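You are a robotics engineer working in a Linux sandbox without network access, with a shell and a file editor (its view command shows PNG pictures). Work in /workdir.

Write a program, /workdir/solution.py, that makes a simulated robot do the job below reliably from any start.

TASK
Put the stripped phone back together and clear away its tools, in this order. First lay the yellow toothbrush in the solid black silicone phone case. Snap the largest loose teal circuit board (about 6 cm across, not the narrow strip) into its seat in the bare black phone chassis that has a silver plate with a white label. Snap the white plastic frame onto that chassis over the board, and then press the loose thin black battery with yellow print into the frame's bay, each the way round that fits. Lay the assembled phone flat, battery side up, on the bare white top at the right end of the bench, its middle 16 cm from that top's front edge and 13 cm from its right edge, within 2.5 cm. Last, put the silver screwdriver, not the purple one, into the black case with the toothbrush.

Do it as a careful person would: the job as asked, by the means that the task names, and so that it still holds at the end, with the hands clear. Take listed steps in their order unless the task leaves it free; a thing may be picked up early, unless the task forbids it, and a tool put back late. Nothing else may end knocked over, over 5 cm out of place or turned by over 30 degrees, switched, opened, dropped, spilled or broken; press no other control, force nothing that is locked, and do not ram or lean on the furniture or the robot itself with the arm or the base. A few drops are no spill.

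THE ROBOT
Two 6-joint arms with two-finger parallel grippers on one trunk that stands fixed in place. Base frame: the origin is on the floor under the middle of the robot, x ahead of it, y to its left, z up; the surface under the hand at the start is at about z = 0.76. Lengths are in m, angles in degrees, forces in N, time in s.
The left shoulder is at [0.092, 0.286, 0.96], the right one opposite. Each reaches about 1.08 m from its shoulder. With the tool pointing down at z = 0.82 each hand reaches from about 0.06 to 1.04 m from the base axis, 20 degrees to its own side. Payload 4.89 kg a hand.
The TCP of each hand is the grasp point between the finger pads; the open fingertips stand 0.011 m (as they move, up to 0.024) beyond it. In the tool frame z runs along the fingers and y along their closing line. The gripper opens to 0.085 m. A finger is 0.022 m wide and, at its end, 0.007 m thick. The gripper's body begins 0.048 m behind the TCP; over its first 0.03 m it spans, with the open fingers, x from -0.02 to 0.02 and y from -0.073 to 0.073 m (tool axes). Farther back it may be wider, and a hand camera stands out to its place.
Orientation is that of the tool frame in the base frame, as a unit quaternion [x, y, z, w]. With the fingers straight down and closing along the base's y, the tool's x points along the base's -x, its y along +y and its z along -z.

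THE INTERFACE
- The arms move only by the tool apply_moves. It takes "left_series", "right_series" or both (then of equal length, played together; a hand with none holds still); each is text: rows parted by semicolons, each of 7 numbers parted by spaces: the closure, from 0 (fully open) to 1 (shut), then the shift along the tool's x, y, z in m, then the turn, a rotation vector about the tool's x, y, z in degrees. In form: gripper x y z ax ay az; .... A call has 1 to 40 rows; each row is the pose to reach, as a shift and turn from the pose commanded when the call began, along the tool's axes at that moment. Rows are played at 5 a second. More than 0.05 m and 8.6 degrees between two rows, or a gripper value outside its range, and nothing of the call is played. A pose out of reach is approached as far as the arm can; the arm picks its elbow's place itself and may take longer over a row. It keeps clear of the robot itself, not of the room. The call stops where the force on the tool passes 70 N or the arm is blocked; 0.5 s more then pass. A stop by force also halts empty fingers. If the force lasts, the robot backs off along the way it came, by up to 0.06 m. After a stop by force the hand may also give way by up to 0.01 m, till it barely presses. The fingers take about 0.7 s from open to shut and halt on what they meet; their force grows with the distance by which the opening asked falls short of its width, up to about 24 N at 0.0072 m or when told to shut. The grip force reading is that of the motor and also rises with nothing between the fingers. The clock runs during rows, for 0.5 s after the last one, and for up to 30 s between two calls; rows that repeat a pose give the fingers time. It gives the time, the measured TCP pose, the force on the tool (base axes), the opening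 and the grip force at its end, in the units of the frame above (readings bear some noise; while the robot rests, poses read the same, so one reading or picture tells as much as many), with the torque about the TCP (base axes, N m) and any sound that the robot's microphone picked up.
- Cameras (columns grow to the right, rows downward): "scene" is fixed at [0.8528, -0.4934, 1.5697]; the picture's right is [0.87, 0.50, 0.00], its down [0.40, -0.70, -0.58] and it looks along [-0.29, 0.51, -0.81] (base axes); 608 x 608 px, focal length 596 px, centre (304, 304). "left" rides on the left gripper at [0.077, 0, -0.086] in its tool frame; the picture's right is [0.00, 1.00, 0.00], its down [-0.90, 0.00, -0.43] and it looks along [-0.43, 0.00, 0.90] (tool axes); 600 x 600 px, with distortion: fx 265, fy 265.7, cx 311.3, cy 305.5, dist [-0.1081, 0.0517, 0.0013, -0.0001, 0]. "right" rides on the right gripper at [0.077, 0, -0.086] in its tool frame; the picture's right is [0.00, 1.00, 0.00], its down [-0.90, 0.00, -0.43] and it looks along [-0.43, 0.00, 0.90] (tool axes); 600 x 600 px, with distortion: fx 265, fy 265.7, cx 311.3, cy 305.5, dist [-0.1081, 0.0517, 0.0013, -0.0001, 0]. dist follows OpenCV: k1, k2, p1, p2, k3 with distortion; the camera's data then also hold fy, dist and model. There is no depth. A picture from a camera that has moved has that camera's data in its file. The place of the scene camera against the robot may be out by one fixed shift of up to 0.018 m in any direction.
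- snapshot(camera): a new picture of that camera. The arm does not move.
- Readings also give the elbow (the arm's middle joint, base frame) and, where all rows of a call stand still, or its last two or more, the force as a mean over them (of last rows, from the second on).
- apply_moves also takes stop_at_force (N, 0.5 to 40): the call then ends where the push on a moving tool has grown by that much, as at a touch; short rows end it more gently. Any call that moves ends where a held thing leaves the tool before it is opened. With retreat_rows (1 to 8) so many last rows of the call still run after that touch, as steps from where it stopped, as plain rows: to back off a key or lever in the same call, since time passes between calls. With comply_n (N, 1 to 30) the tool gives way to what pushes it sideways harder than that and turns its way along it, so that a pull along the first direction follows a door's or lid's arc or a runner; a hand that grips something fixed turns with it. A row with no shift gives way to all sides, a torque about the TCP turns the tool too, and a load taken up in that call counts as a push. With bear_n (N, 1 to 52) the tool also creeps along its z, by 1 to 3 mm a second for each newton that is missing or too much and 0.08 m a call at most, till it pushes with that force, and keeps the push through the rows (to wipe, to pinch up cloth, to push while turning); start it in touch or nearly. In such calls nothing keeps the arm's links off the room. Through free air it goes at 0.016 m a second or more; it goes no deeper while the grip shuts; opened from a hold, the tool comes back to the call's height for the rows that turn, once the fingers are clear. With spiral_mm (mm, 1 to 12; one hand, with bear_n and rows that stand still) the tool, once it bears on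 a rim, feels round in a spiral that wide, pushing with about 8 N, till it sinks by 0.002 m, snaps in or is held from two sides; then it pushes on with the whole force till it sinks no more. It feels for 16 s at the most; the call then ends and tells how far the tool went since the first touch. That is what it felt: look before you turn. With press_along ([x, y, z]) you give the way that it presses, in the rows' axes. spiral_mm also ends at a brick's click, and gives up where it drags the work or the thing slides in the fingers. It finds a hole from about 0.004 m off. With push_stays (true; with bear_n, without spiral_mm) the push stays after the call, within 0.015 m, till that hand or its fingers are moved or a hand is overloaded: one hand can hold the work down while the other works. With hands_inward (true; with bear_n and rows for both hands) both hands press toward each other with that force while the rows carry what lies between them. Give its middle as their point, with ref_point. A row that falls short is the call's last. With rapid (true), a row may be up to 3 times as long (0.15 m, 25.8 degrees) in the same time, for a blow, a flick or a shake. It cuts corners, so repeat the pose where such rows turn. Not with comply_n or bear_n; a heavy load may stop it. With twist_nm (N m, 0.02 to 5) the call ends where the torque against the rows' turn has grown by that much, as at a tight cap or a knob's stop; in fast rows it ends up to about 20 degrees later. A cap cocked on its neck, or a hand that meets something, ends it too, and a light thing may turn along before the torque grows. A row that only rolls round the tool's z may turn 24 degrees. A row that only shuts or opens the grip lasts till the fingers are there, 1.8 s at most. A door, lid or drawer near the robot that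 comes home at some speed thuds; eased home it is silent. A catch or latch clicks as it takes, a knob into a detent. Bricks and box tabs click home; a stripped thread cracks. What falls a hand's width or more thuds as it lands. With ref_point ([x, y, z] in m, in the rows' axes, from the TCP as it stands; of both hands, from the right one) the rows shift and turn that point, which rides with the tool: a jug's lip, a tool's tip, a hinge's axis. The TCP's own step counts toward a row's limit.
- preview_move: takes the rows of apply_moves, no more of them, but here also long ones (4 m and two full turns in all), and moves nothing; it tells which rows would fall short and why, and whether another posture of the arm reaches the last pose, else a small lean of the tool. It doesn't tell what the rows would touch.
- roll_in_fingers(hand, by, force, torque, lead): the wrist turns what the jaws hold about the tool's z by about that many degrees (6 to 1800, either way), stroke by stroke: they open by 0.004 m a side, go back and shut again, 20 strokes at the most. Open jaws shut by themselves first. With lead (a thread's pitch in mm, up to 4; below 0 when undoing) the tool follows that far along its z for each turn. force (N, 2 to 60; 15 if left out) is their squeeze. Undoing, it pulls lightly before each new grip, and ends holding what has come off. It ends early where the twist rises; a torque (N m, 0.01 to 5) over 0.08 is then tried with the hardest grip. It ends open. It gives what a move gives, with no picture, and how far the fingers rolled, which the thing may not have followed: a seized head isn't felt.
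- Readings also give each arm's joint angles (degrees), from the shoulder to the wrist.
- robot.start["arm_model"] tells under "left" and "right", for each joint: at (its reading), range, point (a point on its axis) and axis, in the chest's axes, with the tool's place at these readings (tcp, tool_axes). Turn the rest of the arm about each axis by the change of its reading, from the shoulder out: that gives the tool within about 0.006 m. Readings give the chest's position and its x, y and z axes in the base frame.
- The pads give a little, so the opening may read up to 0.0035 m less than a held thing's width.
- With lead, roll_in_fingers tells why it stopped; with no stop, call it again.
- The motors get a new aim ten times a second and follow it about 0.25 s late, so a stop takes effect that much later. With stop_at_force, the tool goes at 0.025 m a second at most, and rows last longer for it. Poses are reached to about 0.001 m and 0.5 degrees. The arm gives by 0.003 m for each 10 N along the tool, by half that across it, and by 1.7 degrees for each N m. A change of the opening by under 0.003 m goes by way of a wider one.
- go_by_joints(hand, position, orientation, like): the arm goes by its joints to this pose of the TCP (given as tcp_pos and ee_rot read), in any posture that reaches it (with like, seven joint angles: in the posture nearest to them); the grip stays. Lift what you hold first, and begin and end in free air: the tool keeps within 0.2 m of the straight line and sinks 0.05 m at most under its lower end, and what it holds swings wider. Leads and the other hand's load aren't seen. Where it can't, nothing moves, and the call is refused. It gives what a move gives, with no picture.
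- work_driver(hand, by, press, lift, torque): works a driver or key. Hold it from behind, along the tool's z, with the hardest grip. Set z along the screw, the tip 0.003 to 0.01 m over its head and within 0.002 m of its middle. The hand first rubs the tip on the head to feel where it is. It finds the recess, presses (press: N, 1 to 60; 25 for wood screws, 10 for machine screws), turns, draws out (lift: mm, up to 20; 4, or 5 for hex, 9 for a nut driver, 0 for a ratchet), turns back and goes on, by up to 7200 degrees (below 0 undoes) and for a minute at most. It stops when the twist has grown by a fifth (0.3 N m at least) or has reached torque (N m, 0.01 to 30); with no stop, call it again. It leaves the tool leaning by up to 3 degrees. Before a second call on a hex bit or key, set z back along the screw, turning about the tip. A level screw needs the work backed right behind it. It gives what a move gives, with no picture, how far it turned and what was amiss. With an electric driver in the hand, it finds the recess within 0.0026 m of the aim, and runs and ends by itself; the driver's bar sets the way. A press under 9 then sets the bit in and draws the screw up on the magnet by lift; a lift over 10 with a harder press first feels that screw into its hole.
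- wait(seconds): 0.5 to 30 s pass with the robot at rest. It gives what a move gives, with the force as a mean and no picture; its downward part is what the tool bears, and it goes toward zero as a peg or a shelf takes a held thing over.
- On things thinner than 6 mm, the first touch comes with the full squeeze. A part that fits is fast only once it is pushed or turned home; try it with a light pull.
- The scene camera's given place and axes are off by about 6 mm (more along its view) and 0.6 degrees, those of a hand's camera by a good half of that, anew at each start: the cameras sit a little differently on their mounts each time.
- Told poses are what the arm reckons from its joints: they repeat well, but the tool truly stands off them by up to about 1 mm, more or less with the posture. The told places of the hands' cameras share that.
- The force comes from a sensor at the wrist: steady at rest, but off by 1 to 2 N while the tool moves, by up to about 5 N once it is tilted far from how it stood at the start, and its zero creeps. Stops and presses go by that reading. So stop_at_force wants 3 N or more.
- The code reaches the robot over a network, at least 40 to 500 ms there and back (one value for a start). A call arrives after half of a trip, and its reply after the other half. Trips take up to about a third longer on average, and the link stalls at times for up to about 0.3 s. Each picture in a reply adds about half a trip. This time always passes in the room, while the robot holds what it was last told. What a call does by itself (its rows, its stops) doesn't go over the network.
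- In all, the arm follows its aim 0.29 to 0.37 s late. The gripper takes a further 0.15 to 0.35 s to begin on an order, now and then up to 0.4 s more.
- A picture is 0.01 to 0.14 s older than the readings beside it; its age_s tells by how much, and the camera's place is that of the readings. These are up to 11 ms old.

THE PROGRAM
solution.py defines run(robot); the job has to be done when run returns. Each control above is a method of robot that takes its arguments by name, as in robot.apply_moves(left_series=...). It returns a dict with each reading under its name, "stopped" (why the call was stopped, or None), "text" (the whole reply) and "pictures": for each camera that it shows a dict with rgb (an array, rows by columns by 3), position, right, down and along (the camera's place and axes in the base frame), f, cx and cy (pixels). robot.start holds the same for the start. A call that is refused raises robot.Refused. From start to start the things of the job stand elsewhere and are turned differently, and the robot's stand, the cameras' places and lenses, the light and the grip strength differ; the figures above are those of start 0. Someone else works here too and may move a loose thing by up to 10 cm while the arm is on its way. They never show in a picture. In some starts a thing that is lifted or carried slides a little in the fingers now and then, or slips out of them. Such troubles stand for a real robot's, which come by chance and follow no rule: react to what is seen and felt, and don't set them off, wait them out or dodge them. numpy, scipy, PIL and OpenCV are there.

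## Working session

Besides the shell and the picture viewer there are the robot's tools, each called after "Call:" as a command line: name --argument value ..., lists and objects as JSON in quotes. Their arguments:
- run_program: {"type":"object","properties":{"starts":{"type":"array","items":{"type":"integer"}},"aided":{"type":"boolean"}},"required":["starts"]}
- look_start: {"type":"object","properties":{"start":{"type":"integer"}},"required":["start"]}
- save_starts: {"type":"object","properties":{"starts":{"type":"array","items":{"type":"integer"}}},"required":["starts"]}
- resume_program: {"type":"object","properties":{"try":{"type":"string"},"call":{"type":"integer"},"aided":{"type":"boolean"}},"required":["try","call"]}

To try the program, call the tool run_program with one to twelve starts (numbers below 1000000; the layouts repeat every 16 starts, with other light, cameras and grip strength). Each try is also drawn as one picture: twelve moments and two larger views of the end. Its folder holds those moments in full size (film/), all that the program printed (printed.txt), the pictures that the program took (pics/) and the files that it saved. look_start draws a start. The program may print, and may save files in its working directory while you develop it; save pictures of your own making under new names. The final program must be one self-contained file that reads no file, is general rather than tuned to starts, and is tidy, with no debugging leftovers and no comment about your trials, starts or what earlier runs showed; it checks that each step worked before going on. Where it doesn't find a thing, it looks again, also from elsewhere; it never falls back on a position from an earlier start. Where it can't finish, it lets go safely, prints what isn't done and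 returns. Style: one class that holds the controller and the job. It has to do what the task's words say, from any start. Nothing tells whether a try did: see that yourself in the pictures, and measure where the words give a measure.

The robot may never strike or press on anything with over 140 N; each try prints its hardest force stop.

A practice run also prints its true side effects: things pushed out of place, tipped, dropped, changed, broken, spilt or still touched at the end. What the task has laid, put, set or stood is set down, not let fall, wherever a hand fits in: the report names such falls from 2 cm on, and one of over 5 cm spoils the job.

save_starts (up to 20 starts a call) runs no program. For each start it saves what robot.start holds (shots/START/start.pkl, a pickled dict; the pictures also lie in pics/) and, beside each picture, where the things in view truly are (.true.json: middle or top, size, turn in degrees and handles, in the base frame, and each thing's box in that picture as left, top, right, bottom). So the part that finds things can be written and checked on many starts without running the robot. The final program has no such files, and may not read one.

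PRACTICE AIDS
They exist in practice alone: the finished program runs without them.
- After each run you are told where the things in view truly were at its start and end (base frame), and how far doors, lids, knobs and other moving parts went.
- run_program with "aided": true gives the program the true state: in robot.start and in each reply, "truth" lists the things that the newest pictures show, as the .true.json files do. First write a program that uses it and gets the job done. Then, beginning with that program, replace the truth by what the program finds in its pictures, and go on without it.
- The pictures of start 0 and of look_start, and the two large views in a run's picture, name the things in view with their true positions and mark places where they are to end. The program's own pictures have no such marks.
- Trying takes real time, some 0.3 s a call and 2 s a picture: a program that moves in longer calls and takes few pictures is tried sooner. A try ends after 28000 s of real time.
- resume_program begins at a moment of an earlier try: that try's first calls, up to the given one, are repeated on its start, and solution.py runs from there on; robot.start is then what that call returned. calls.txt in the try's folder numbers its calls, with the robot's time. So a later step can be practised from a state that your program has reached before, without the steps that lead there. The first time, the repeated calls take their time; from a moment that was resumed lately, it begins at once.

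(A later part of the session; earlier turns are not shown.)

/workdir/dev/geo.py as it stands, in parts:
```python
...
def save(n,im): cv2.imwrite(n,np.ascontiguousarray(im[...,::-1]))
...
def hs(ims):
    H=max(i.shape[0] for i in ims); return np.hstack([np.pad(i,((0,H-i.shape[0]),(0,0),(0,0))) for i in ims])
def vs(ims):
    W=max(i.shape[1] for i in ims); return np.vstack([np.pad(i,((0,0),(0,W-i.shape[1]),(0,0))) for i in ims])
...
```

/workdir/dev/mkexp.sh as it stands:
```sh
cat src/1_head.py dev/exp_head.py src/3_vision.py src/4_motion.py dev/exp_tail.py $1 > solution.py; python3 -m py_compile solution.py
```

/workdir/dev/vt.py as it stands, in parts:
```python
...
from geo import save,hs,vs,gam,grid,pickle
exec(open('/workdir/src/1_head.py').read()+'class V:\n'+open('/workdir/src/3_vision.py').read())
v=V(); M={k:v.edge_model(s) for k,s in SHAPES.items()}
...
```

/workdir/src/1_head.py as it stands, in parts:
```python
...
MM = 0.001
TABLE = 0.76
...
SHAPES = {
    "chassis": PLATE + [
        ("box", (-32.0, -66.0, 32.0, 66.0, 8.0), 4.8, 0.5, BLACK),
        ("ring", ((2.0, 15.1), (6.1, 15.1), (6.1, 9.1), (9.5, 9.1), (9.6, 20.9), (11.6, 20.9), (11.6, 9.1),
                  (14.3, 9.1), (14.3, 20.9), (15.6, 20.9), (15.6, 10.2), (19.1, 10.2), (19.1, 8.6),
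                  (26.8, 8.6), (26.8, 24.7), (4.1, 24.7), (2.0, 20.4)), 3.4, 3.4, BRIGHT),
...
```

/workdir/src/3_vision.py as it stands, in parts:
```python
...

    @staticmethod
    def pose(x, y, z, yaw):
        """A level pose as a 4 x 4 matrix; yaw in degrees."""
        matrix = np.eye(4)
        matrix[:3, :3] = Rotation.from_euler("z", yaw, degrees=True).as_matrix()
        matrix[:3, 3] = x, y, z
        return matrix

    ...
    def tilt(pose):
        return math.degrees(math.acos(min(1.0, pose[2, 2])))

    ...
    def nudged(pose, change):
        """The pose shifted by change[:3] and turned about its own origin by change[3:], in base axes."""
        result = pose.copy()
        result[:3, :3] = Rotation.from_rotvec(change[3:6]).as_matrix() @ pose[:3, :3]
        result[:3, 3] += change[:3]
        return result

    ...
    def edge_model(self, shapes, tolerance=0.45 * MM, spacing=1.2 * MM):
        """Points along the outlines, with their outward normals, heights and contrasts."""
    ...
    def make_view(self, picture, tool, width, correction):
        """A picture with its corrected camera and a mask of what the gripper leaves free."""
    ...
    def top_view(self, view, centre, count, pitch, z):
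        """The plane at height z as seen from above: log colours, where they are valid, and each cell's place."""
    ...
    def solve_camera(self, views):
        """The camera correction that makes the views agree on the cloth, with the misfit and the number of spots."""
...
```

View /workdir/start0/pics/000_scene.png

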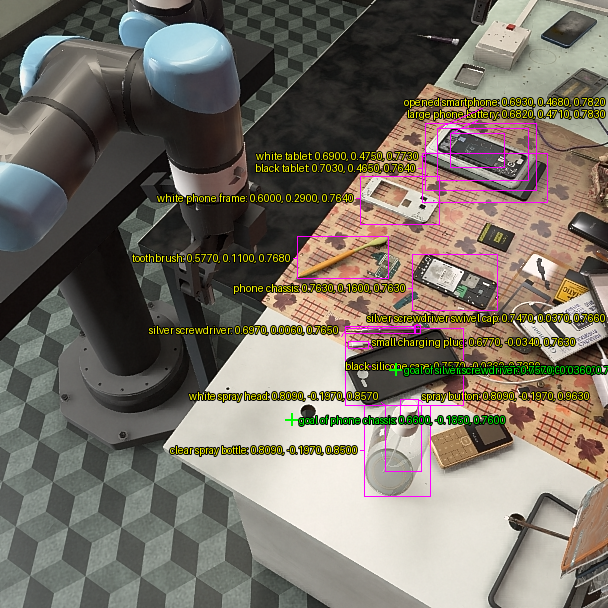

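```bash
cd /workdir && cut -c1-210 runs/007_start0/printed.txt | head -90
```

```text
  162.6 l [790.3 200.2 820. ] yaw -0.23 w 0.0848 F [0.3, 0.0, 0.2] g 0.1  
cmd [0. 0. 0.] meas-cmd [-0.1 -0.3 -0.2] -0.23 [6.7, 46.5, 0.0, 72.6, 119.1, 90.2, 6.5]
cmd [0. 0. 0.] meas-cmd [-0.1 -0.3 -0.2] -0.23 [6.7, 46.5, 0.0, 72.6, 119.1, 90.2, 6.5]
cmd [0.  0.3 0. ] meas-cmd [-0.1 -0.6 -0.2] -0.23 [6.7, 46.5, 0.0, 72.6, 119.1, 90.2, 6.5]
cmd [0.  0.3 0. ] meas-cmd [-0.4  0.  -0.3] -0.23 [6.6, 46.4, 0.0, 72.8, 119.2, 90.2, 6.5]
cmd [0.  0.3 0. ] meas-cmd [-0.5 -0.3 -0.4] -0.23 [6.6, 46.4, 0.0, 72.7, 119.2, 90.2, 6.5]
cmd [0.  0.3 0. ] meas-cmd [-0.5 -0.6 -0.4] -0.23 [6.6, 46.4, 0.0, 72.7, 119.2, 90.2, 6.5]
cmd [0.  0.3 0. ] meas-cmd [ 0.3 -0.2 -0.3] -0.23 [6.6, 46.5, 0.0, 72.6, 119.1, 90.2, 6.4]
cmd [ 0.  -0.3  0. ] meas-cmd [ 0.3  0.1 -0.2] -0.23 [6.6, 46.5, 0.0, 72.6, 119.1, 90.2, 6.4]
cmd [ 0.  -0.3  0. ] meas-cmd [ 0.3  0.4 -0.2] -0.23 [6.6, 46.5, 0.0, 72.6, 119.1, 90.2, 6.4]
cmd [ 0.  -0.3  0. ] meas-cmd [-0.6 -0.1 -0.2] -0.23 [6.6, 46.4, 0.0, 72.7, 119.2, 90.2, 6.5]
cmd [ 0.  -0.3  0. ] meas-cmd [-0.2 -0.4 -0.2] -0.23 [6.7, 46.5, 0.0, 72.6, 119.1, 90.2, 6.5]
cmd [ 0.  -0.3  0. ] meas-cmd [-0.1 -0.1 -0.2] -0.23 [6.7, 46.5, 0.0, 72.6, 119.1, 90.2, 6.5]
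cmd [0.3 0.  0. ] meas-cmd [-0.4 -0.1 -0.2] -0.23 [6.7, 46.5, 0.0, 72.6, 119.1, 90.2, 6.5]
cmd [0.3 0.  0. ] meas-cmd [-0.7 -0.1 -0.2] -0.23 [6.7, 46.5, 0.0, 72.6, 119.1, 90.2, 6.5]
cmd [0.3 0.  0. ] meas-cmd [0.  0.3 0. ] -0.23 [6.6, 46.6, 0.0, 72.4, 119.0, 90.2, 6.5]
cmd [0.3 0.  0. ] meas-cmd [-0.3  0.2  0. ] -0.23 [6.7, 46.6, 0.0, 72.4, 119.0, 90.2, 6.5]
cmd [0.3 0.  0. ] meas-cmd [-0.1 -0.7 -0.2] -0.23 [6.7, 46.7, 0.0, 72.2, 118.9, 90.2, 6.5]
cmd [-0.3  0.   0. ] meas-cmd [ 0.2 -0.6 -0.2] -0.23 [6.7, 46.7, 0.0, 72.2, 118.9, 90.2, 6.5]
cmd [-0.3  0.   0. ] meas-cmd [ 0.5 -0.6 -0.2] -0.23 [6.7, 46.7, 0.0, 72.2, 118.9, 90.2, 6.5]
cmd [-0.3  0.   0. ] meas-cmd [ 0.2  0.4 -0.1] -0.23 [6.6, 46.6, 0.0, 72.4, 119.0, 90.2, 6.5]
cmd [-0.3  0.   0. ] meas-cmd [-0.5 -0.3  0. ] -0.23 [6.7, 46.5, 0.0, 72.6, 119.1, 90.2, 6.5]
cmd [-0.3  0.   0. ] meas-cmd [-0.2 -0.2 -0.1] -0.23 [6.7, 46.5, 0.0, 72.6, 119.1, 90.2, 6.5]
cmd [ 0.  0. -3.] meas-cmd [ 0.   0.  -0.4] -0.23 [6.7, 46.7, 0.0, 72.7, 119.4, 90.2, 6.5]
cmd [ 0.  0. -3.] meas-cmd [-0.1 -0.2 -0.5] -0.23 [6.7, 47.0, 0.0, 72.8, 119.7, 90.2, 6.5]
cmd [ 0.  0. -3.] meas-cmd [ 0.1 -0.2 -0.5] -0.23 [6.7, 47.2, 0.0, 72.9, 120.1, 90.2, 6.5]
cmd [0. 5. 0.] meas-cmd [-0.3 -0.6 -0.6] -0.23 [6.4, 47.0, 0.0, 73.3, 120.2, 90.2, 6.2]
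cmd [0. 0. 0.] meas-cmd [-0.2 -0.7 -0.6] -0.23 [6.4, 47.0, 0.0, 73.2, 120.2, 90.2, 6.2]
cmd [ 0. -5.  0.] meas-cmd [ 0.3 -0.2 -0.4] -0.23 [6.7, 47.2, 0.0, 72.8, 120.0, 90.2, 6.5]
cmd [0. 0. 0.] meas-cmd [ 0.3 -0.2 -0.4] -0.23 [6.7, 47.2, 0.0, 72.9, 120.0, 90.2, 6.5]
cmd [5. 0. 0.] meas-cmd [-0.4  0.2 -0.6] -0.23 [6.6, 47.7, 0.0, 71.8, 119.5, 90.2, 6.5]
cmd [-5.  0.  0.] meas-cmd [ 0.4 -0.2 -0.6] -0.23 [6.7, 47.2, 0.0, 72.8, 120.0, 90.2, 6.5]
cmd [0. 0. 9.] meas-cmd [ 0.1  0.  -0.4] -0.23 [6.7, 46.6, 0.0, 72.5, 119.1, 90.2, 6.5]
cmd [ 0.  0. -3.] meas-cmd [ 0.2 -0.2 -0.4] -0.23 [6.7, 46.8, 0.0, 72.6, 119.4, 90.2, 6.5]
cmd [ 0.  0. -3.] meas-cmd [ 0.1 -0.3 -0.5] -0.23 [6.7, 47.0, 0.0, 72.7, 119.7, 90.2, 6.5]
  216.8 l [820.  159.3 810. ] yaw 0.34 w 0.0848 F [0.6, 0.4, -0.1] g 0.0  
frame  763.76  159.05  1.39 yaw  -90.31 tilt 0.0 seen 1.00 score 0.78
  220.6 l [844.9 290.4 810.2] yaw -0.23 w 0.0848 F [0.3, 0.2, 0.3] g 0.1  
battery  789.23  289.76  0.26 yaw  -90.36 tilt 0.0 seen 1.00 score 0.67
  223.8 l [844.9 290.2 810.2] yaw -0.23 w 0.0621 F [0.3, 0.3, 0.2] g 0.0  
  228.8 l [789.7 289.1 809.5] yaw 89.68 w 0.0621 F [0.8, 0.7, 0.0] g 0.1  
  230.4 l [789.1 289.9 786.3] yaw 89.68 w 0.0621 F [0.8, 0.2, 0.2] g 0.1  
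  235.2 l [788.9 289.8 778.2] yaw 89.68 w 0.0621 F [0.8, 0.5, 1.5] g 0.1 {'stop_at_force': 3.0} ['stopped in row 19 (left hand): the force on the tool changed by as muc']
  236.7 l [788.9 290.  781.2] yaw 89.68 w 0.0621 F [0.6, 0.6, 0.2] g 0.0  
  238.6 l [788.9 290.  781.3] yaw 89.68 w 0.0548 F [0.7, 0.5, 0.4] g 14.4  
  241.4 l [788.9 290.2 805.8] yaw 89.68 w 0.0548 F [0.3, 0.2, -0.5] g 13.8  
  248.1 l [753.  189.2 806.1] yaw -50.31 w 0.0548 F [0.5, 0.5, -0.4] g 14.1  
  251.1 l [742.  160.7 806.1] yaw -90.16 w 0.0548 F [0.3, 0.8, -0.6] g 13.9  
  252.7 l [741.8 160.7 793.5] yaw -90.16 w 0.0548 F [0.9, 0.4, 0.2] g 14.0  
part  741.89  160.37 12.50 yaw   90.08 tilt 0.5 seen 0.74 score 0.80
base hover only  763.68  159.67  2.34 yaw  -90.42 tilt 0.1 seen 0.48 score 0.86
base both  763.84  159.09  2.15 yaw  -90.38 tilt 0.2 seen 0.48 score 0.60
rel [ -1.11 -21.94  10.38] yaw -179.54 tilt 0.5
  255.2 l [742.8 161.3 793.1] yaw -90.57 w 0.0548 F [0.2, 0.2, -0.1] g 13.5  
part  743.04  160.68 12.02 yaw   89.49 tilt 0.2 seen 0.73 score 0.78
base hover only  764.04  159.58  2.35 yaw  -90.34 tilt 0.1 seen 0.47 score 0.82
base both  763.89  159.07  2.21 yaw  -90.42 tilt 0.2 seen 0.47 score 0.70
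rel [ -1.43 -20.85   9.85] yaw 179.92 tilt 0.2
  259.9 l [742.7 161.2 788.1] yaw -90.57 w 0.0548 F [0.5, 0.6, 0.9] g 13.7 {'stop_at_force': 3.0} ['stopped in row 14 (left hand): the force on the tool changed by as muc']
True tip at 0.008233845352517699 part at 0.007020910984799178
     truth phone chassis [0.765, 0.159, 0.763] -91.0 0 [0.76, 0.766]
     truth phone battery [0.743, 0.162, 0.769] 89.0 0 [0.767, 0.772]
     truth white phone frame [0.765, 0.159, 0.765] -90.0 0 [0.762, 0.769]
     truth main circuit board [0.801, 0.159, 0.765] -91.0 0 [0.763, 0.766]
down  742.55  162.89  8.41 yaw   89.34 tilt 1.0 seen 0.74 score 0.77 [ -3.75 -21.36   6.11] yaw 179.75 tilt 1.0
  262.6 l [742.7 161.2 788.1] yaw -90.57 w 0.0605 F [0.3, 0.4, 0.6] g 0.0  
  264.9 l [742.7 161.3 817.8] yaw -90.57 w 0.0605 F [0.2, 0.4, 0.1] g 0.1  
  266.8 l [742.7 161.3 817.8] yaw -90.57 w 0.0853 F [0.4, 0.6, 0.1] g 0.1  
  271.7 l [797.4 161.4 809.6] yaw 0.23 w 0.0853 F [-0.1, 0.6, 0.3] g 0.1  
     truth phone chassis [0.765, 0.159, 0.763] -91.0 0 [0.76, 0.766]
     truth main circuit board [0.801, 0.159, 0.765] -91.0 0 [0.763, 0.766]
     truth white phone frame [0.765, 0.159, 0.765] -90.0 0 [0.762, 0.769]
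     truth phone battery [0.743, 0.162, 0.766] 89.0 0 [0.763, 0.768]
battery_laid  741.03  160.86  9.50 yaw   89.56 tilt 2.3 seen 1.00 score 0.62
base  764.14  158.89  2.28 yaw  -90.47 tilt 0.0 seen 1.00 score 0.94 rel [ -1.78 -23.13   7.2 ] yaw -179.97 tilt 2.3
  275.0 l [797.4 161.3 809.7] yaw 0.23 w 0.0 F [-0.3, 0.9, -0.1] g 18.5  
  276.9 l [741.4 161.2 809.5] yaw -0.34 w 0.0 F [0.5, -0.2, 0.4] g 18.6  
  278.7 l [740.9 160.4 799.9] yaw 0.23 w 0.0 F [-0.2, 0.5, 0.4] g 18.0  
  283.2 l [741.2 160.9 792.1] yaw 0.23 w 0.0 F [0.8, -0.3, 0.5] g 18.4 {'stop_at_force': 3.0} ['heard: snap', 'stopped in row 18 (left hand): the force on the tool changed by as muc']
True tip at 0.008163647914983252
  284.9 l [741.2 160.9 792. ] yaw 0.23 w 0.0 F [-0.8, 0.8, 6.3] g 13.7  
  286.6 l [741.5 160.8 791.9] yaw 0.23 w 0.0 F [-2.4, 0.8, 12.8] g 14.6  
  288.3 l [741.5 160.3 792. ] yaw 0.23 w 0.0 F [-3.9, 1.1, 18.9] g 14.0  
  291.0 l [740.7 160.7 814. ] yaw 0.23 w 0.0 F [0.3, 0.4, 0.0] g 18.1  
  293.3 l [740.7 160.7 813.9] yaw 0.23 w 0.0853 F [0.3, 0.2, -0.6] g 0.0  
  295.2 l [797.8 161.4 809.7] yaw -0.34 w 0.0853 F [-0.2, 0.2, -0.2] g 0.0  
     truth phone chassis [0.765, 0.159, 0.763] -91.0 0 [0.76, 0.766]
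     truth main circuit board [0.801, 0.159, 0.765] -91.0 0 [0.763, 0.766]
     truth white phone frame [0.765, 0.159, 0.765] -90.0 0 [0.762, 0.769]
     truth phone battery [0.743, 0.161, 0.766] 89.0 0 [0.763, 0.768]
```

```bash
cd /workdir
cat dev/truths.py; python3 - <<'E'
import pickle,json,numpy as np
for s in range(16):
    d=pickle.load(open(f'shots/{s}/start.pkl','rb'))
    print(s,d['left_tcp_pos'],d['right_tcp_pos'],d['left_ee_rot'],d['right_ee_rot'],d['chest position'])
print(d.keys())
print(json.dumps(d['arm_model']['right'])[:1500])
E
python3 dev/truths.py | cut -c1-260 | head -40
```

```text
import json,glob,pickle,numpy as np
for s in range(16):
    d=pickle.load(open(f'shots/{s}/start.pkl','rb'))
    seen={}
    for c in ['scene','left','right']:
        for t in json.load(open(f'shots/{s}/pics/000_{c}.true.json'))['things']:
            k=t['name']+('(top)' if 'top' in t else '')
            seen[k]=t
    print('---',s,d['left_tcp_pos'],d['right_tcp_pos'],d['chest position'],d['pictures']['scene']['position'],d['pictures']['scene']['f'],d['pictures']['left']['f'],d['pictures']['right']['f'])
    for k,t in seen.items():
        if any(w in k for w in ['spray b','head','tablet','large','opened','swivel']) and 'bottle' not in k: continue
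        print('   ',k,t.get('centre',t.get('top')),t.get('size') if s==0 else '',t.get('yaw'),t.get('tilt'),t.get('foot_top_z'))
0 [0.647, 0.4201, 1.0896] [0.5396, -0.1509, 0.9898] [0.0, 1.0, 0.0, 0.0] [0.001, 1.0, 0.0, 0.0] [0.0, -0.0002, 0.96]
1 [0.672, 0.369, 1.0012] [0.5969, -0.1983, 0.9902] [0.0, 1.0, 0.0, 0.0] [0.001, 1.0, 0.0, -0.001] [-0.0, 0.0001, 0.96]
2 [0.6892, 0.375, 1.0702] [0.5407, -0.1473, 0.9863] [0.0, 1.0, 0.0, 0.0] [0.0, 1.0, 0.0, 0.0] [-0.0001, 0.0001, 0.9599]
3 [0.63, 0.3146, 0.9974] [0.5406, -0.1484, 1.0541] [0.0, 1.0, -0.001, 0.0] [0.0, 1.0, 0.0, 0.0] [-0.0002, 0.0001, 0.96]
4 [0.5125, 0.2269, 1.03] [0.5242, -0.1986, 1.0098] [0.0, 1.0, 0.0, 0.0] [0.0, 1.0, 0.0, 0.0] [0.0, -0.0001, 0.96]
5 [0.6753, 0.3877, 0.9992] [0.5342, -0.1696, 1.0439] [0.0, 1.0, 0.0, 0.0] [0.0, 1.0, 0.0, 0.0] [0.0, -0.0, 0.9599]
6 [0.6201, 0.3612, 1.0807] [0.6079, -0.2271, 1.0767] [-0.001, 1.0, -0.001, -0.001] [0.0, 1.0, 0.0, 0.001] [0.0001, -0.0001, 0.96]
7 [0.6406, 0.298, 1.0128] [0.525, -0.1946, 1.0432] [0.0, 1.0, 0.0, 0.0] [-0.001, 1.0, 0.001, 0.001] [0.0, -0.0, 0.96]
8 [0.6369, 0.3359, 1.0575] [0.6937, -0.2728, 1.0372] [0.0, 1.0, 0.0, 0.0] [0.0, 1.0, 0.0, 0.001] [-0.0001, 0.0001, 0.96]
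9 [0.7266, 0.3415, 1.0036] [0.6137, -0.1977, 1.0754] [0.0, 1.0, 0.0, 0.0] [0.0, 1.0, 0.0, -0.001] [-0.0001, -0.0, 0.9599]
10 [0.6199, 0.2824, 1.0897] [0.6817, -0.2486, 1.0518] [0.0, 1.0, 0.0, 0.0] [0.0, 1.0, 0.0, 0.0] [-0.0001, -0.0001, 0.96]
11 [0.5896, 0.336, 1.0705] [0.6869, -0.2839, 1.0393] [0.0, 1.0, 0.0, 0.0] [0.0, 1.0, 0.0, 0.0] [-0.0002, -0.0001, 0.96]
12 [0.6312, 0.2121, 1.0252] [0.7242, -0.3307, 0.998] [0.0, 1.0, 0.0, 0.0] [0.0, 1.0, 0.0, 0.0] [-0.0001, -0.0002, 0.9599]
13 [0.5851, 0.4224, 1.0042] [0.6742, -0.2582, 1.0337] [-0.003, 1.0, -0.001, -0.001] [0.0, 1.0, 0.0, 0.0] [-0.0001, 0.0, 0.9604]
14 [0.6448, 0.2681, 1.0638] [0.5243, -0.1982, 1.0902] [0.0, 1.0, 0.0, 0.001] [0.0, 1.0, 0.001, 0.0] [-0.0, -0.0, 0.96]
15 [0.5594, 0.283, 1.0952] [0.7136, -0.3386, 1.0203] [0.001, 1.0, -0.001, 0.0] [0.001, 1.0, 0.0, 0.0] [0.0001, 0.0001, 0.96]
dict_keys(['stopped', 'text', 'time', 'left_tcp_pos', 'left_ee_rot', 'left_ft_force', 'left_torque', 'left_grip_width', 'left_finger_force', 'left_joint angles', 'left_elbow', 'right_tcp_pos', 'right_ee_rot', 'right_ft_force', 'right_torque', 'right_grip_width', 'right_finger_force', 'right_joint angles', 'right_elbow', 'chest position', 'chest axes', 'pictures', 'arm_model'])
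{"at": [-4.62, 22.62, 0.0, 80.63, 103.26, 90.02, -4.58], "range": [[-170.0, 170.0], [-95.0, 112.0], [0.0, 0.0], [2.0, 164.0], [-66.0, 273.0], [-170.0, 170.0], [-175.0, 175.0]], "point": [[0.06, -0.42, 0.0], [0.0711, -0.2825, 0.0], [0.0711, -0.2825, 0.0], [0.2235, -0.4262, 0.3923], [0.6038, -0.4569, 0.3024], [0.6141, -0.3304, 0.3024], [0.7138, -0.3385, 0.2024]], "axis": [[0.0, 0.0, 1.0], [0.0806, 0.9967, 0.0], [0.0, 0.0, 0.0], [0.0806, 0.9967, 0.0], [-0.0806, -0.9967, 0.0], [-0.9967, 0.0806, 0.0], [0.0, -0.0004, -1.0]], "slides": [false, false, false, false, false, false, false], "tcp": [0.7137, -0.3385, 0.0603], "tool_axes": [[-1.0, 0.0008, 0.0], [0.0008, 1.0, -0.0004], [0.0, -0.0004, -1.0]]}
--- 0 [0.647, 0.4201, 1.0896] [0.5396, -0.1509, 0.9898] [0.0, -0.0002, 0.96] [ 0.8528 -0.4934  1.5697] 596.2 265.0 265.0
    toothbrush [0.577, 0.11, 0.768] [0.18, 0.014, 0.015] 57.0 0 [0.76, 0.775]
    black silicone case(top) [0.757, -0.036, 0.764] [0.072, 0.152] 140.0 None None
    phone chassis [0.763, 0.16, 0.763] [0.064, 0.132, 0.006] -91.0 0 [0.76, 0.766]
    white side top(top) [0.66, -0.185, 0.76] [0.25, 0.27] -90.0 None None
    silver screwdriver [0.697, 0.006, 0.765] [0.008, 0.008, 0.11] -63.0 89 [0.758, 0.771]
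    small charging plug [0.677, -0.034, 0.763] [0.01, 0.006, 0.017] 123.0 90 [0.76, 0.766]
    clear spray bottle [0.809, -0.197, 0.85] [0.067, 0.065, 0.181] -90.0 0 [0.76, 0.941]
    black silicone case [0.757, -0.036, 0.768] [0.083, 0.166, 0.01] 140.0 2 [0.76, 0.776]
    white phone frame [0.6, 0.29, 0.764] [0.069, 0.138, 0.008] -90.0 0 [0.76, 0.768]
--- 1 [0.672, 0.369, 1.0012] [0.5969, -0.1983, 0.9902] [-0.0, 0.0001, 0.96] [ 0.9665 -0.4987  1.5518] 598.6 265.0 265.0
    toothbrush [0.466, 0.069, 0.768]  30.0 0 [0.76, 0.775]
    black silicone case(top) [0.757, -0.086, 0.764]  140.0 None None
    phone chassis [0.75, 0.165, 0.763]  -91.0 0 [0.76, 0.766]
    white side top(top) [0.66, -0.235, 0.76]  -90.0 None None
    silver screwdriver [0.697, -0.044, 0.765]  -63.0 89 [0.758, 0.771]
    clear spray bottle [0.809, -0.247, 0.85]  -90.0 0 [0.76, 0.941]
    small charging plug [0.677, -0.084, 0.763]  123.0 90 [0.76, 0.766]
    white phone frame [0.6, 0.24, 0.764]  -90.0 0 [0.76, 0.768]
    phone battery [0.79, 0.24, 0.762]  -90.0 0 [0.76, 0.765]
    black silicone case [0.757, -0.086, 0.768]  140.0 2 [0.76, 0.776]
--- 2 [0.6892, 0.375, 1.0702] [0.5407, -0.1473, 0.9863] [-0.0001, 0.0001, 0.9599] [0.153  0.6911 1.3719] 620.9 265.0 265.0
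    toothbrush [0.521, 0.047, 0.768]  -135.0 0 [0.76, 0.775]
    black silicone case(top) [0.807, -0.086, 0.764]  140.0 None None
    phone chassis [0.797, 0.149, 0.763]  -91.0 0 [0.76, 0.766]
    white side top(top) [0.71, -0.235, 0.76]  -90.0 None None
    silver screwdriver [0.747, -0.044, 0.765]  -63.0 89 [0.758, 0.771]
    small charging plug [0.727, -0.084, 0.763]  123.0 90 [0.76, 0.766]
    white phone frame [0.65, 0.24, 0.764]  -90.0 0 [0.76, 0.768]
    black silicone case [0.807, -0.086, 0.768]  140.0 2 [0.76, 0.776]
    main circuit board [0.691, 0.081, 0.761]  -91.0 0 [0.76, 0.762]
    charging port board [0.759, 0.033, 0.761]  -112.0 0 [0.76, 0.762]
--- 3 [0.63, 0.3146, 0.9974] [0.5406, -0.1484, 1.0541] [-0.0002, 0.0001, 0.96] [ 0.9267 -0.464   1.6378] 580.0 265.0 265.0
    toothbrush [0.636, 0.092, 0.768]  -144.0 0 [0.76, 0.775]
    black silicone case(top) [0.857, -0.086, 0.764]  140.0 None None
    phone chassis [0.848, 0.137, 0.763]  -91.0 0 [0.76, 0.766]
    white side top(top) [0.76, -0.235, 0.76]  -90.0 None None
    silver screwdriver [0.797, -0.044, 0.765]  -63.0 89 [0.758, 0.771]
    white phone frame [0.7, 0.24, 0.764]  -90.0 0 [0.76, 0.768]
    main circuit board [0.741, 0.081, 0.761]  -91.0 0 [0.76, 0.762]
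```

```bash
cd /workdir && python3 - <<'E'
import sys; sys.path.insert(0,'dev')
from geo import *
ims=[]
for s in (1,5,9,12):
    d=pickle.load(open(f'shots/{s}/start.pkl','rb'))
    ims.append(vs([cv2.resize(d['pictures'][c]['rgb'],(420,420),interpolation=cv2.INTER_AREA) for c in ('left','right')]))
save('dev/a.png',hs(ims))
E
```

```text
(no output)
```

View /workdir/dev/a.png

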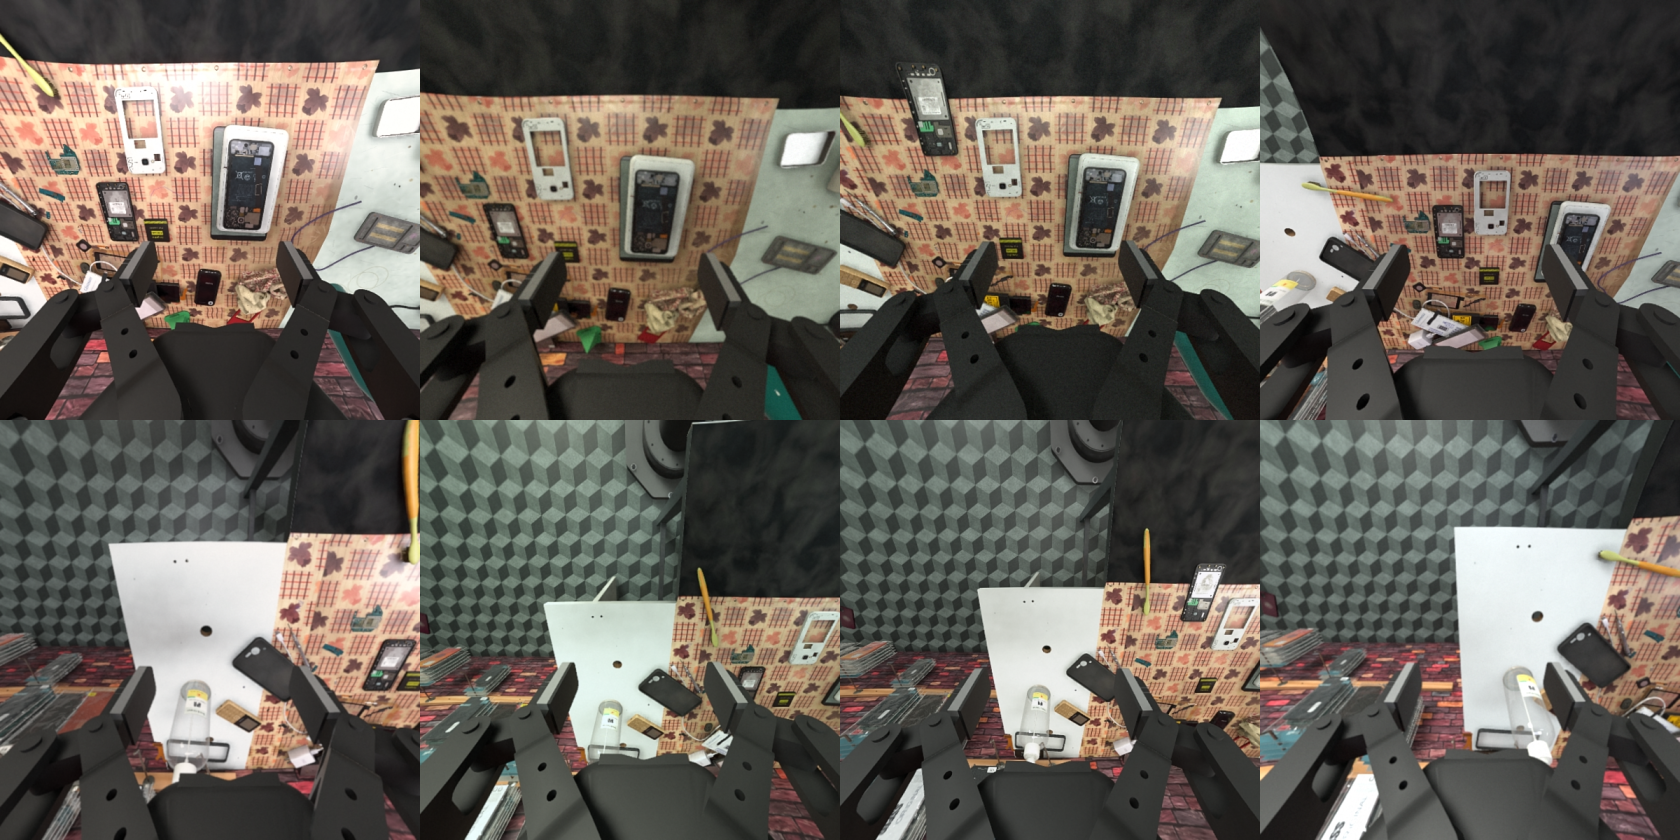

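```bash
cd /workdir && cat > src/4_motion.py <<'E'
    # ---------------------------------------------------------------- moving and feeling

    def tool(self, hand):
        """The measured pose of a hand's TCP."""
        pose = np.eye(4)
        pose[:3, :3] = Rotation.from_quat(self.now[hand + "_ee_rot"]).as_matrix()
        pose[:3, 3] = self.now[hand + "_tcp_pos"]
        return pose

    def heading(self, hand):
        """The yaw of a hand: 0 when it closes along the base's y with its camera toward the robot."""
        return self.yaw(self.aim[hand] @ DOWN)

    def opening(self, hand):
        return self.now[hand + "_grip_width"]

    def listen(self, reply):
        """Count the snaps that a reply tells of."""
        self.snaps += any(line.startswith("heard") and "snap" in line for line in reply["text"].splitlines())
        return reply

    def play(self, hand, shifts, turns=None, **options):
        """Play rows of shifts and turns, given in base axes from the commanded pose, and keep track of that pose."""
        aim = self.aim[hand]
        turns = np.zeros_like(shifts) if turns is None else turns
        rows = np.c_[np.full(len(shifts), self.closure[hand]), shifts @ aim[:3, :3], turns @ aim[:3, :3]]
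        series = "; ".join(" ".join(f"{value:.5f}" for value in row) for row in rows)
        self.now = self.listen(self.robot.apply_moves(**{hand + "_series": series}, **options))
        aim = self.nudged(aim, np.r_[shifts[-1], np.radians(turns[-1])])
        gap = self.difference(aim, self.tool(hand))
        astray = self.now["stopped"] or np.linalg.norm(gap[:3]) > 1.6 * MM or np.linalg.norm(gap[3:]) > 0.02
        self.aim[hand] = self.nudged(aim, gap * (1.0 if astray else 0.25))
        return self.now["stopped"]

    def move(self, hand, position=None, yaw=None, pace=0.028, lean=np.eye(4)):
        """Go to a position along a straight line, pointing down with this yaw, starting and ending gently."""
        position = self.aim[hand][:3, 3] if position is None else np.asarray(position)
        yaw = self.heading(hand) if yaw is None else yaw
        for _ in range(6):
            start = self.aim[hand]
            shift, swing = position - start[:3, 3], yaw - self.heading(hand)
            share = min(1.0, 140.0 / max(abs(swing), 1e-6), 36 * pace / max(np.linalg.norm(shift), 1e-6))
            goal = lean @ self.pose(0, 0, 0, yaw - swing * (1 - share)) @ DOWN
            turn = np.degrees(self.difference(start, goal)[3:])
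            count = max(2, math.ceil(share * np.linalg.norm(shift) / pace), math.ceil(np.linalg.norm(turn) / 5.2))
            ease = (1 - np.cos(np.pi * np.minimum(np.arange(1, count + 2) / count, 1)))[:, None] / 2
            stopped = self.play(hand, ease * share * shift, ease * turn)
            if stopped or share == 1.0:
                return stopped
        return None

    def set_opening(self, hand, width):
        self.closure[hand] = float(np.clip(1 - width / OPEN, 0, 1))
        return self.play(hand, np.zeros((2, 3)))

    def rise(self, hand, height, pace=0.012):
        """Move straight up (or down) by this much."""
        count = max(2, math.ceil(abs(height) / pace))
        return self.play(hand, np.outer(np.arange(1, count + 1) / count, (0, 0, height)))

    def touch_down(self, hand, depth, force=3.0, step=0.6 * MM):
        """Sink slowly until something pushes back; tells whether it did."""
        count = min(40, math.ceil(depth / step))
        stopped = self.play(hand, np.outer(np.arange(1, count + 1) / count, (0, 0, -depth)), stop_at_force=force)
        return bool(stopped) and "force" in stopped

    def look(self, hand):
        """A new view from a hand's camera."""
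        picture = self.listen(self.robot.snapshot(camera=hand))["pictures"][hand]
        return self.make_view(picture, self.tool(hand), self.opening(hand), self.correction[hand])
E
python3 - <<'E'
p='/workdir/src/3_vision.py'
s=open(p).read()
s=s.replace('''    @staticmethod
    def corners(kind, numbers):''','''    @staticmethod
    def difference(start, end):
        """The change that nudges one pose into another."""
        return np.r_[end[:3, 3] - start[:3, 3], Rotation.from_matrix(end[:3, :3] @ start[:3, :3].T).as_rotvec()]

    @staticmethod
    def corners(kind, numbers):''')
open(p,'w').write(s)
E
cat > dev/exp_head.py <<'E'
DOWN = np.diag([-1.0, 1.0, -1.0, 1.0]); OPEN = 0.085
SHOULDER = {"left": np.array([0.06, 0.42]), "right": np.array([0.06, -0.42])}
import pickle
class Base:
    def __init__(self, robot):
        self.robot = robot; self.now = robot.start; self.snaps = 0
        self.aim = {h: self.tool(h) for h in SHOULDER}
        self.closure = {h: (0.0 if robot.start[h + '_grip_width'] > 0.083 else 1 - robot.start[h + '_grip_width'] / 0.085) for h in ('left', 'right')}
        self.correction = {h: np.zeros(7) for h in ('left', 'right')}
        self.M = {k: self.edge_model(s) for k, s in SHAPES.items()}
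        self.log = []; self.T = {}
E
cat > dev/exp_tail.py <<'E'
class X(Base):
    def play(self, hand, shifts, turns=None, **o):
        a = self.nudged(self.aim[hand], np.r_[shifts[-1], np.radians(turns[-1]) if turns is not None else np.zeros(3)])
        r = super().play(hand, shifts, turns, **o)
        n = self.now; g = self.difference(a, self.tool(hand))
        extra = [l for l in n['text'].split('\n') if not any(l.startswith(k) for k in ('time', 'left_', 'right_', 'chest', 'left joints', 'right joints', 'truth'))]
        print('  %.1f' % n['time'], hand[0], np.round(np.array(n[hand + '_tcp_pos']) * 1000, 1), 'yaw %.2f' % self.heading(hand), 'gap', np.round(np.r_[g[:3] * 1000, np.degrees(g[5])], 1), 'w', n[hand + '_grip_width'], 'F', n[hand + '_ft_force'], 'g', n[hand + '_finger_force'], o or '', [e[:70] if e.startswith("stopped") else e[:200] for e in extra] or '')
        return r
    def look(self, hand, name=''):
        r = self.robot.snapshot(camera=hand)
        d = dict(r['pictures'][hand]); t = self.tool(hand)
        d.update(tcp=t[:3, 3], quat=Rotation.from_matrix(t[:3, :3]).as_quat(), w=self.opening(hand), name=name, truth=r.get('truth'), x=self.correction[hand], hand=hand)
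        self.log.append(d)
        for th in r.get("truth") or []: self.T[th['name'] + ('(top)' if 'top' in th else '')] = th
        return self.make_view(d, t, self.opening(hand), self.correction[hand])
    def dump(self): pickle.dump(self.log, open('log.pkl', 'wb'))
    def desc(self, f): return '%7.2f %7.2f %5.2f yaw %7.2f tilt %.1f seen %.2f score %.2f' % (*(f.pose[:2, 3] * 1000), (f.pose[2, 3] - TABLE) * 1000, self.yaw(f.pose), self.tilt(f.pose), f.seen, f.score)
E
cat > dev/e2.py <<'E'
def spot_of(b, views):
    total = weight = 0
    for v in views:
        log, valid, places = b.top_view(v, (0.62, 0.0), 160, 0.004, TABLE)
        total = total + np.clip(log[..., 0] - log[..., 2], -0.5, 0.6) * valid; weight = weight + valid
    warmth = cv2.blur(total / np.maximum(weight, 1), (36, 36))
    near = np.all([np.linalg.norm(places[..., :2] - s, axis=2) < 0.8 for s in SHOULDER.values()], 0) & (places[..., 0] > 0.45)
    return places[np.unravel_index(np.argmax(np.where(near, warmth, -9)), warmth.shape)][:2]
def calib(b, h, spot):
    vs = []
    for k, (ahead, yaw) in enumerate(((0.035, -70), (0.06, 0), (0.01, 0), (0.035, 70))):
        b.move(h, np.r_[spot + ahead * np.array([math.cos(math.radians(yaw)), math.sin(math.radians(yaw))]), 0.825], yaw)
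        vs.append(b.look(h, 'cal%d' % k))
    x, e, n = b.solve_camera(vs); print('calib', h, np.round(x[:3] * 1000, 2), np.round(np.degrees(x[3:6]), 2), x[6], e, n); b.correction[h] = x
def close(b, h, name, key, z, yaw, ahead=0.055):
    t = b.T.get(key)
    if not t: print('no truth', key); return
    p = np.array(t['centre'][:2]) + ahead * np.array([math.cos(math.radians(yaw)), math.sin(math.radians(yaw))])
    d = p - SHOULDER[h]; p = SHOULDER[h] + d * min(1, 0.905 / np.linalg.norm(d))
    b.move(h, np.r_[p, z], yaw); b.look(h, name)
def run(robot):
    b = X(robot)
    try:
        for th in robot.start.get('truth') or []: b.T[th['name'] + ('(top)' if 'top' in th else '')] = th
        h = 'right'
        b.move('left', [0.45, 0.45, 1.02], 0)
        vs = []
        for k, p in enumerate(((0.60, -0.27, 1.01), (0.62, -0.02, 1.01), (0.60, 0.02, 0.91), (0.80, 0.0, 0.91))):
            b.move(h, p, 0); vs.append(b.look(h, 'sr%d' % k))
        spot = spot_of(b, vs[1:]); print('spot', spot)
        calib(b, h, spot)
        close(b, h, 'toothbrush', 'toothbrush', 0.845, (b.T['toothbrush']['yaw'] + 90) % 180 - 90, 0.04)
        close(b, h, 'screwdriver', 'silver screwdriver', 0.82, 31, 0.045)
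        close(b, h, 'case', 'black silicone case', 0.845, 50, 0.04)
        g = b.T['white side top(top)']['top']
        b.move(h, [g[0] - 0.05, g[1] + 0.1, 0.88], 0); b.move(h, [g[0] - 0.05, g[1] - 0.06, 0.88], 0); b.look(h, 'corner')
        b.move(h, [0.42, -0.5, 1.03], 0)
        h = 'left'
        for k, p in enumerate(((0.62, 0.27, 0.90), (0.82, 0.27, 0.90), (0.82, 0.08, 0.90), (0.62, 0.08, 0.90))):
            b.move(h, p, 0); vs.append(b.look(h, 'sl%d' % k))
        calib(b, h, spot)
        for name, key in (('board', 'main circuit board'), ('frame', 'white phone frame'), ('battery', 'phone battery'), ('chassis', 'phone chassis')):
            close(b, h, name, key, 0.812, 0)
    finally:
        b.dump(); print('\n' * 3 + '.' * 3000)
E
sh dev/mkexp.sh dev/e2.py
```

```text
(no output)
```

```bash
cd /workdir && sed -i "s/b.dump(); print(.*/b.dump()/" dev/e2.py && cat >> dev/exp_head.py <<'E'
E
sed -i '1i import functools; print = functools.partial(print, file=open("dev.txt", "w"), flush=True)' dev/exp_head.py && sh dev/mkexp.sh dev/e2.py && rm -f dev.txt
```

```text
(no output)
```

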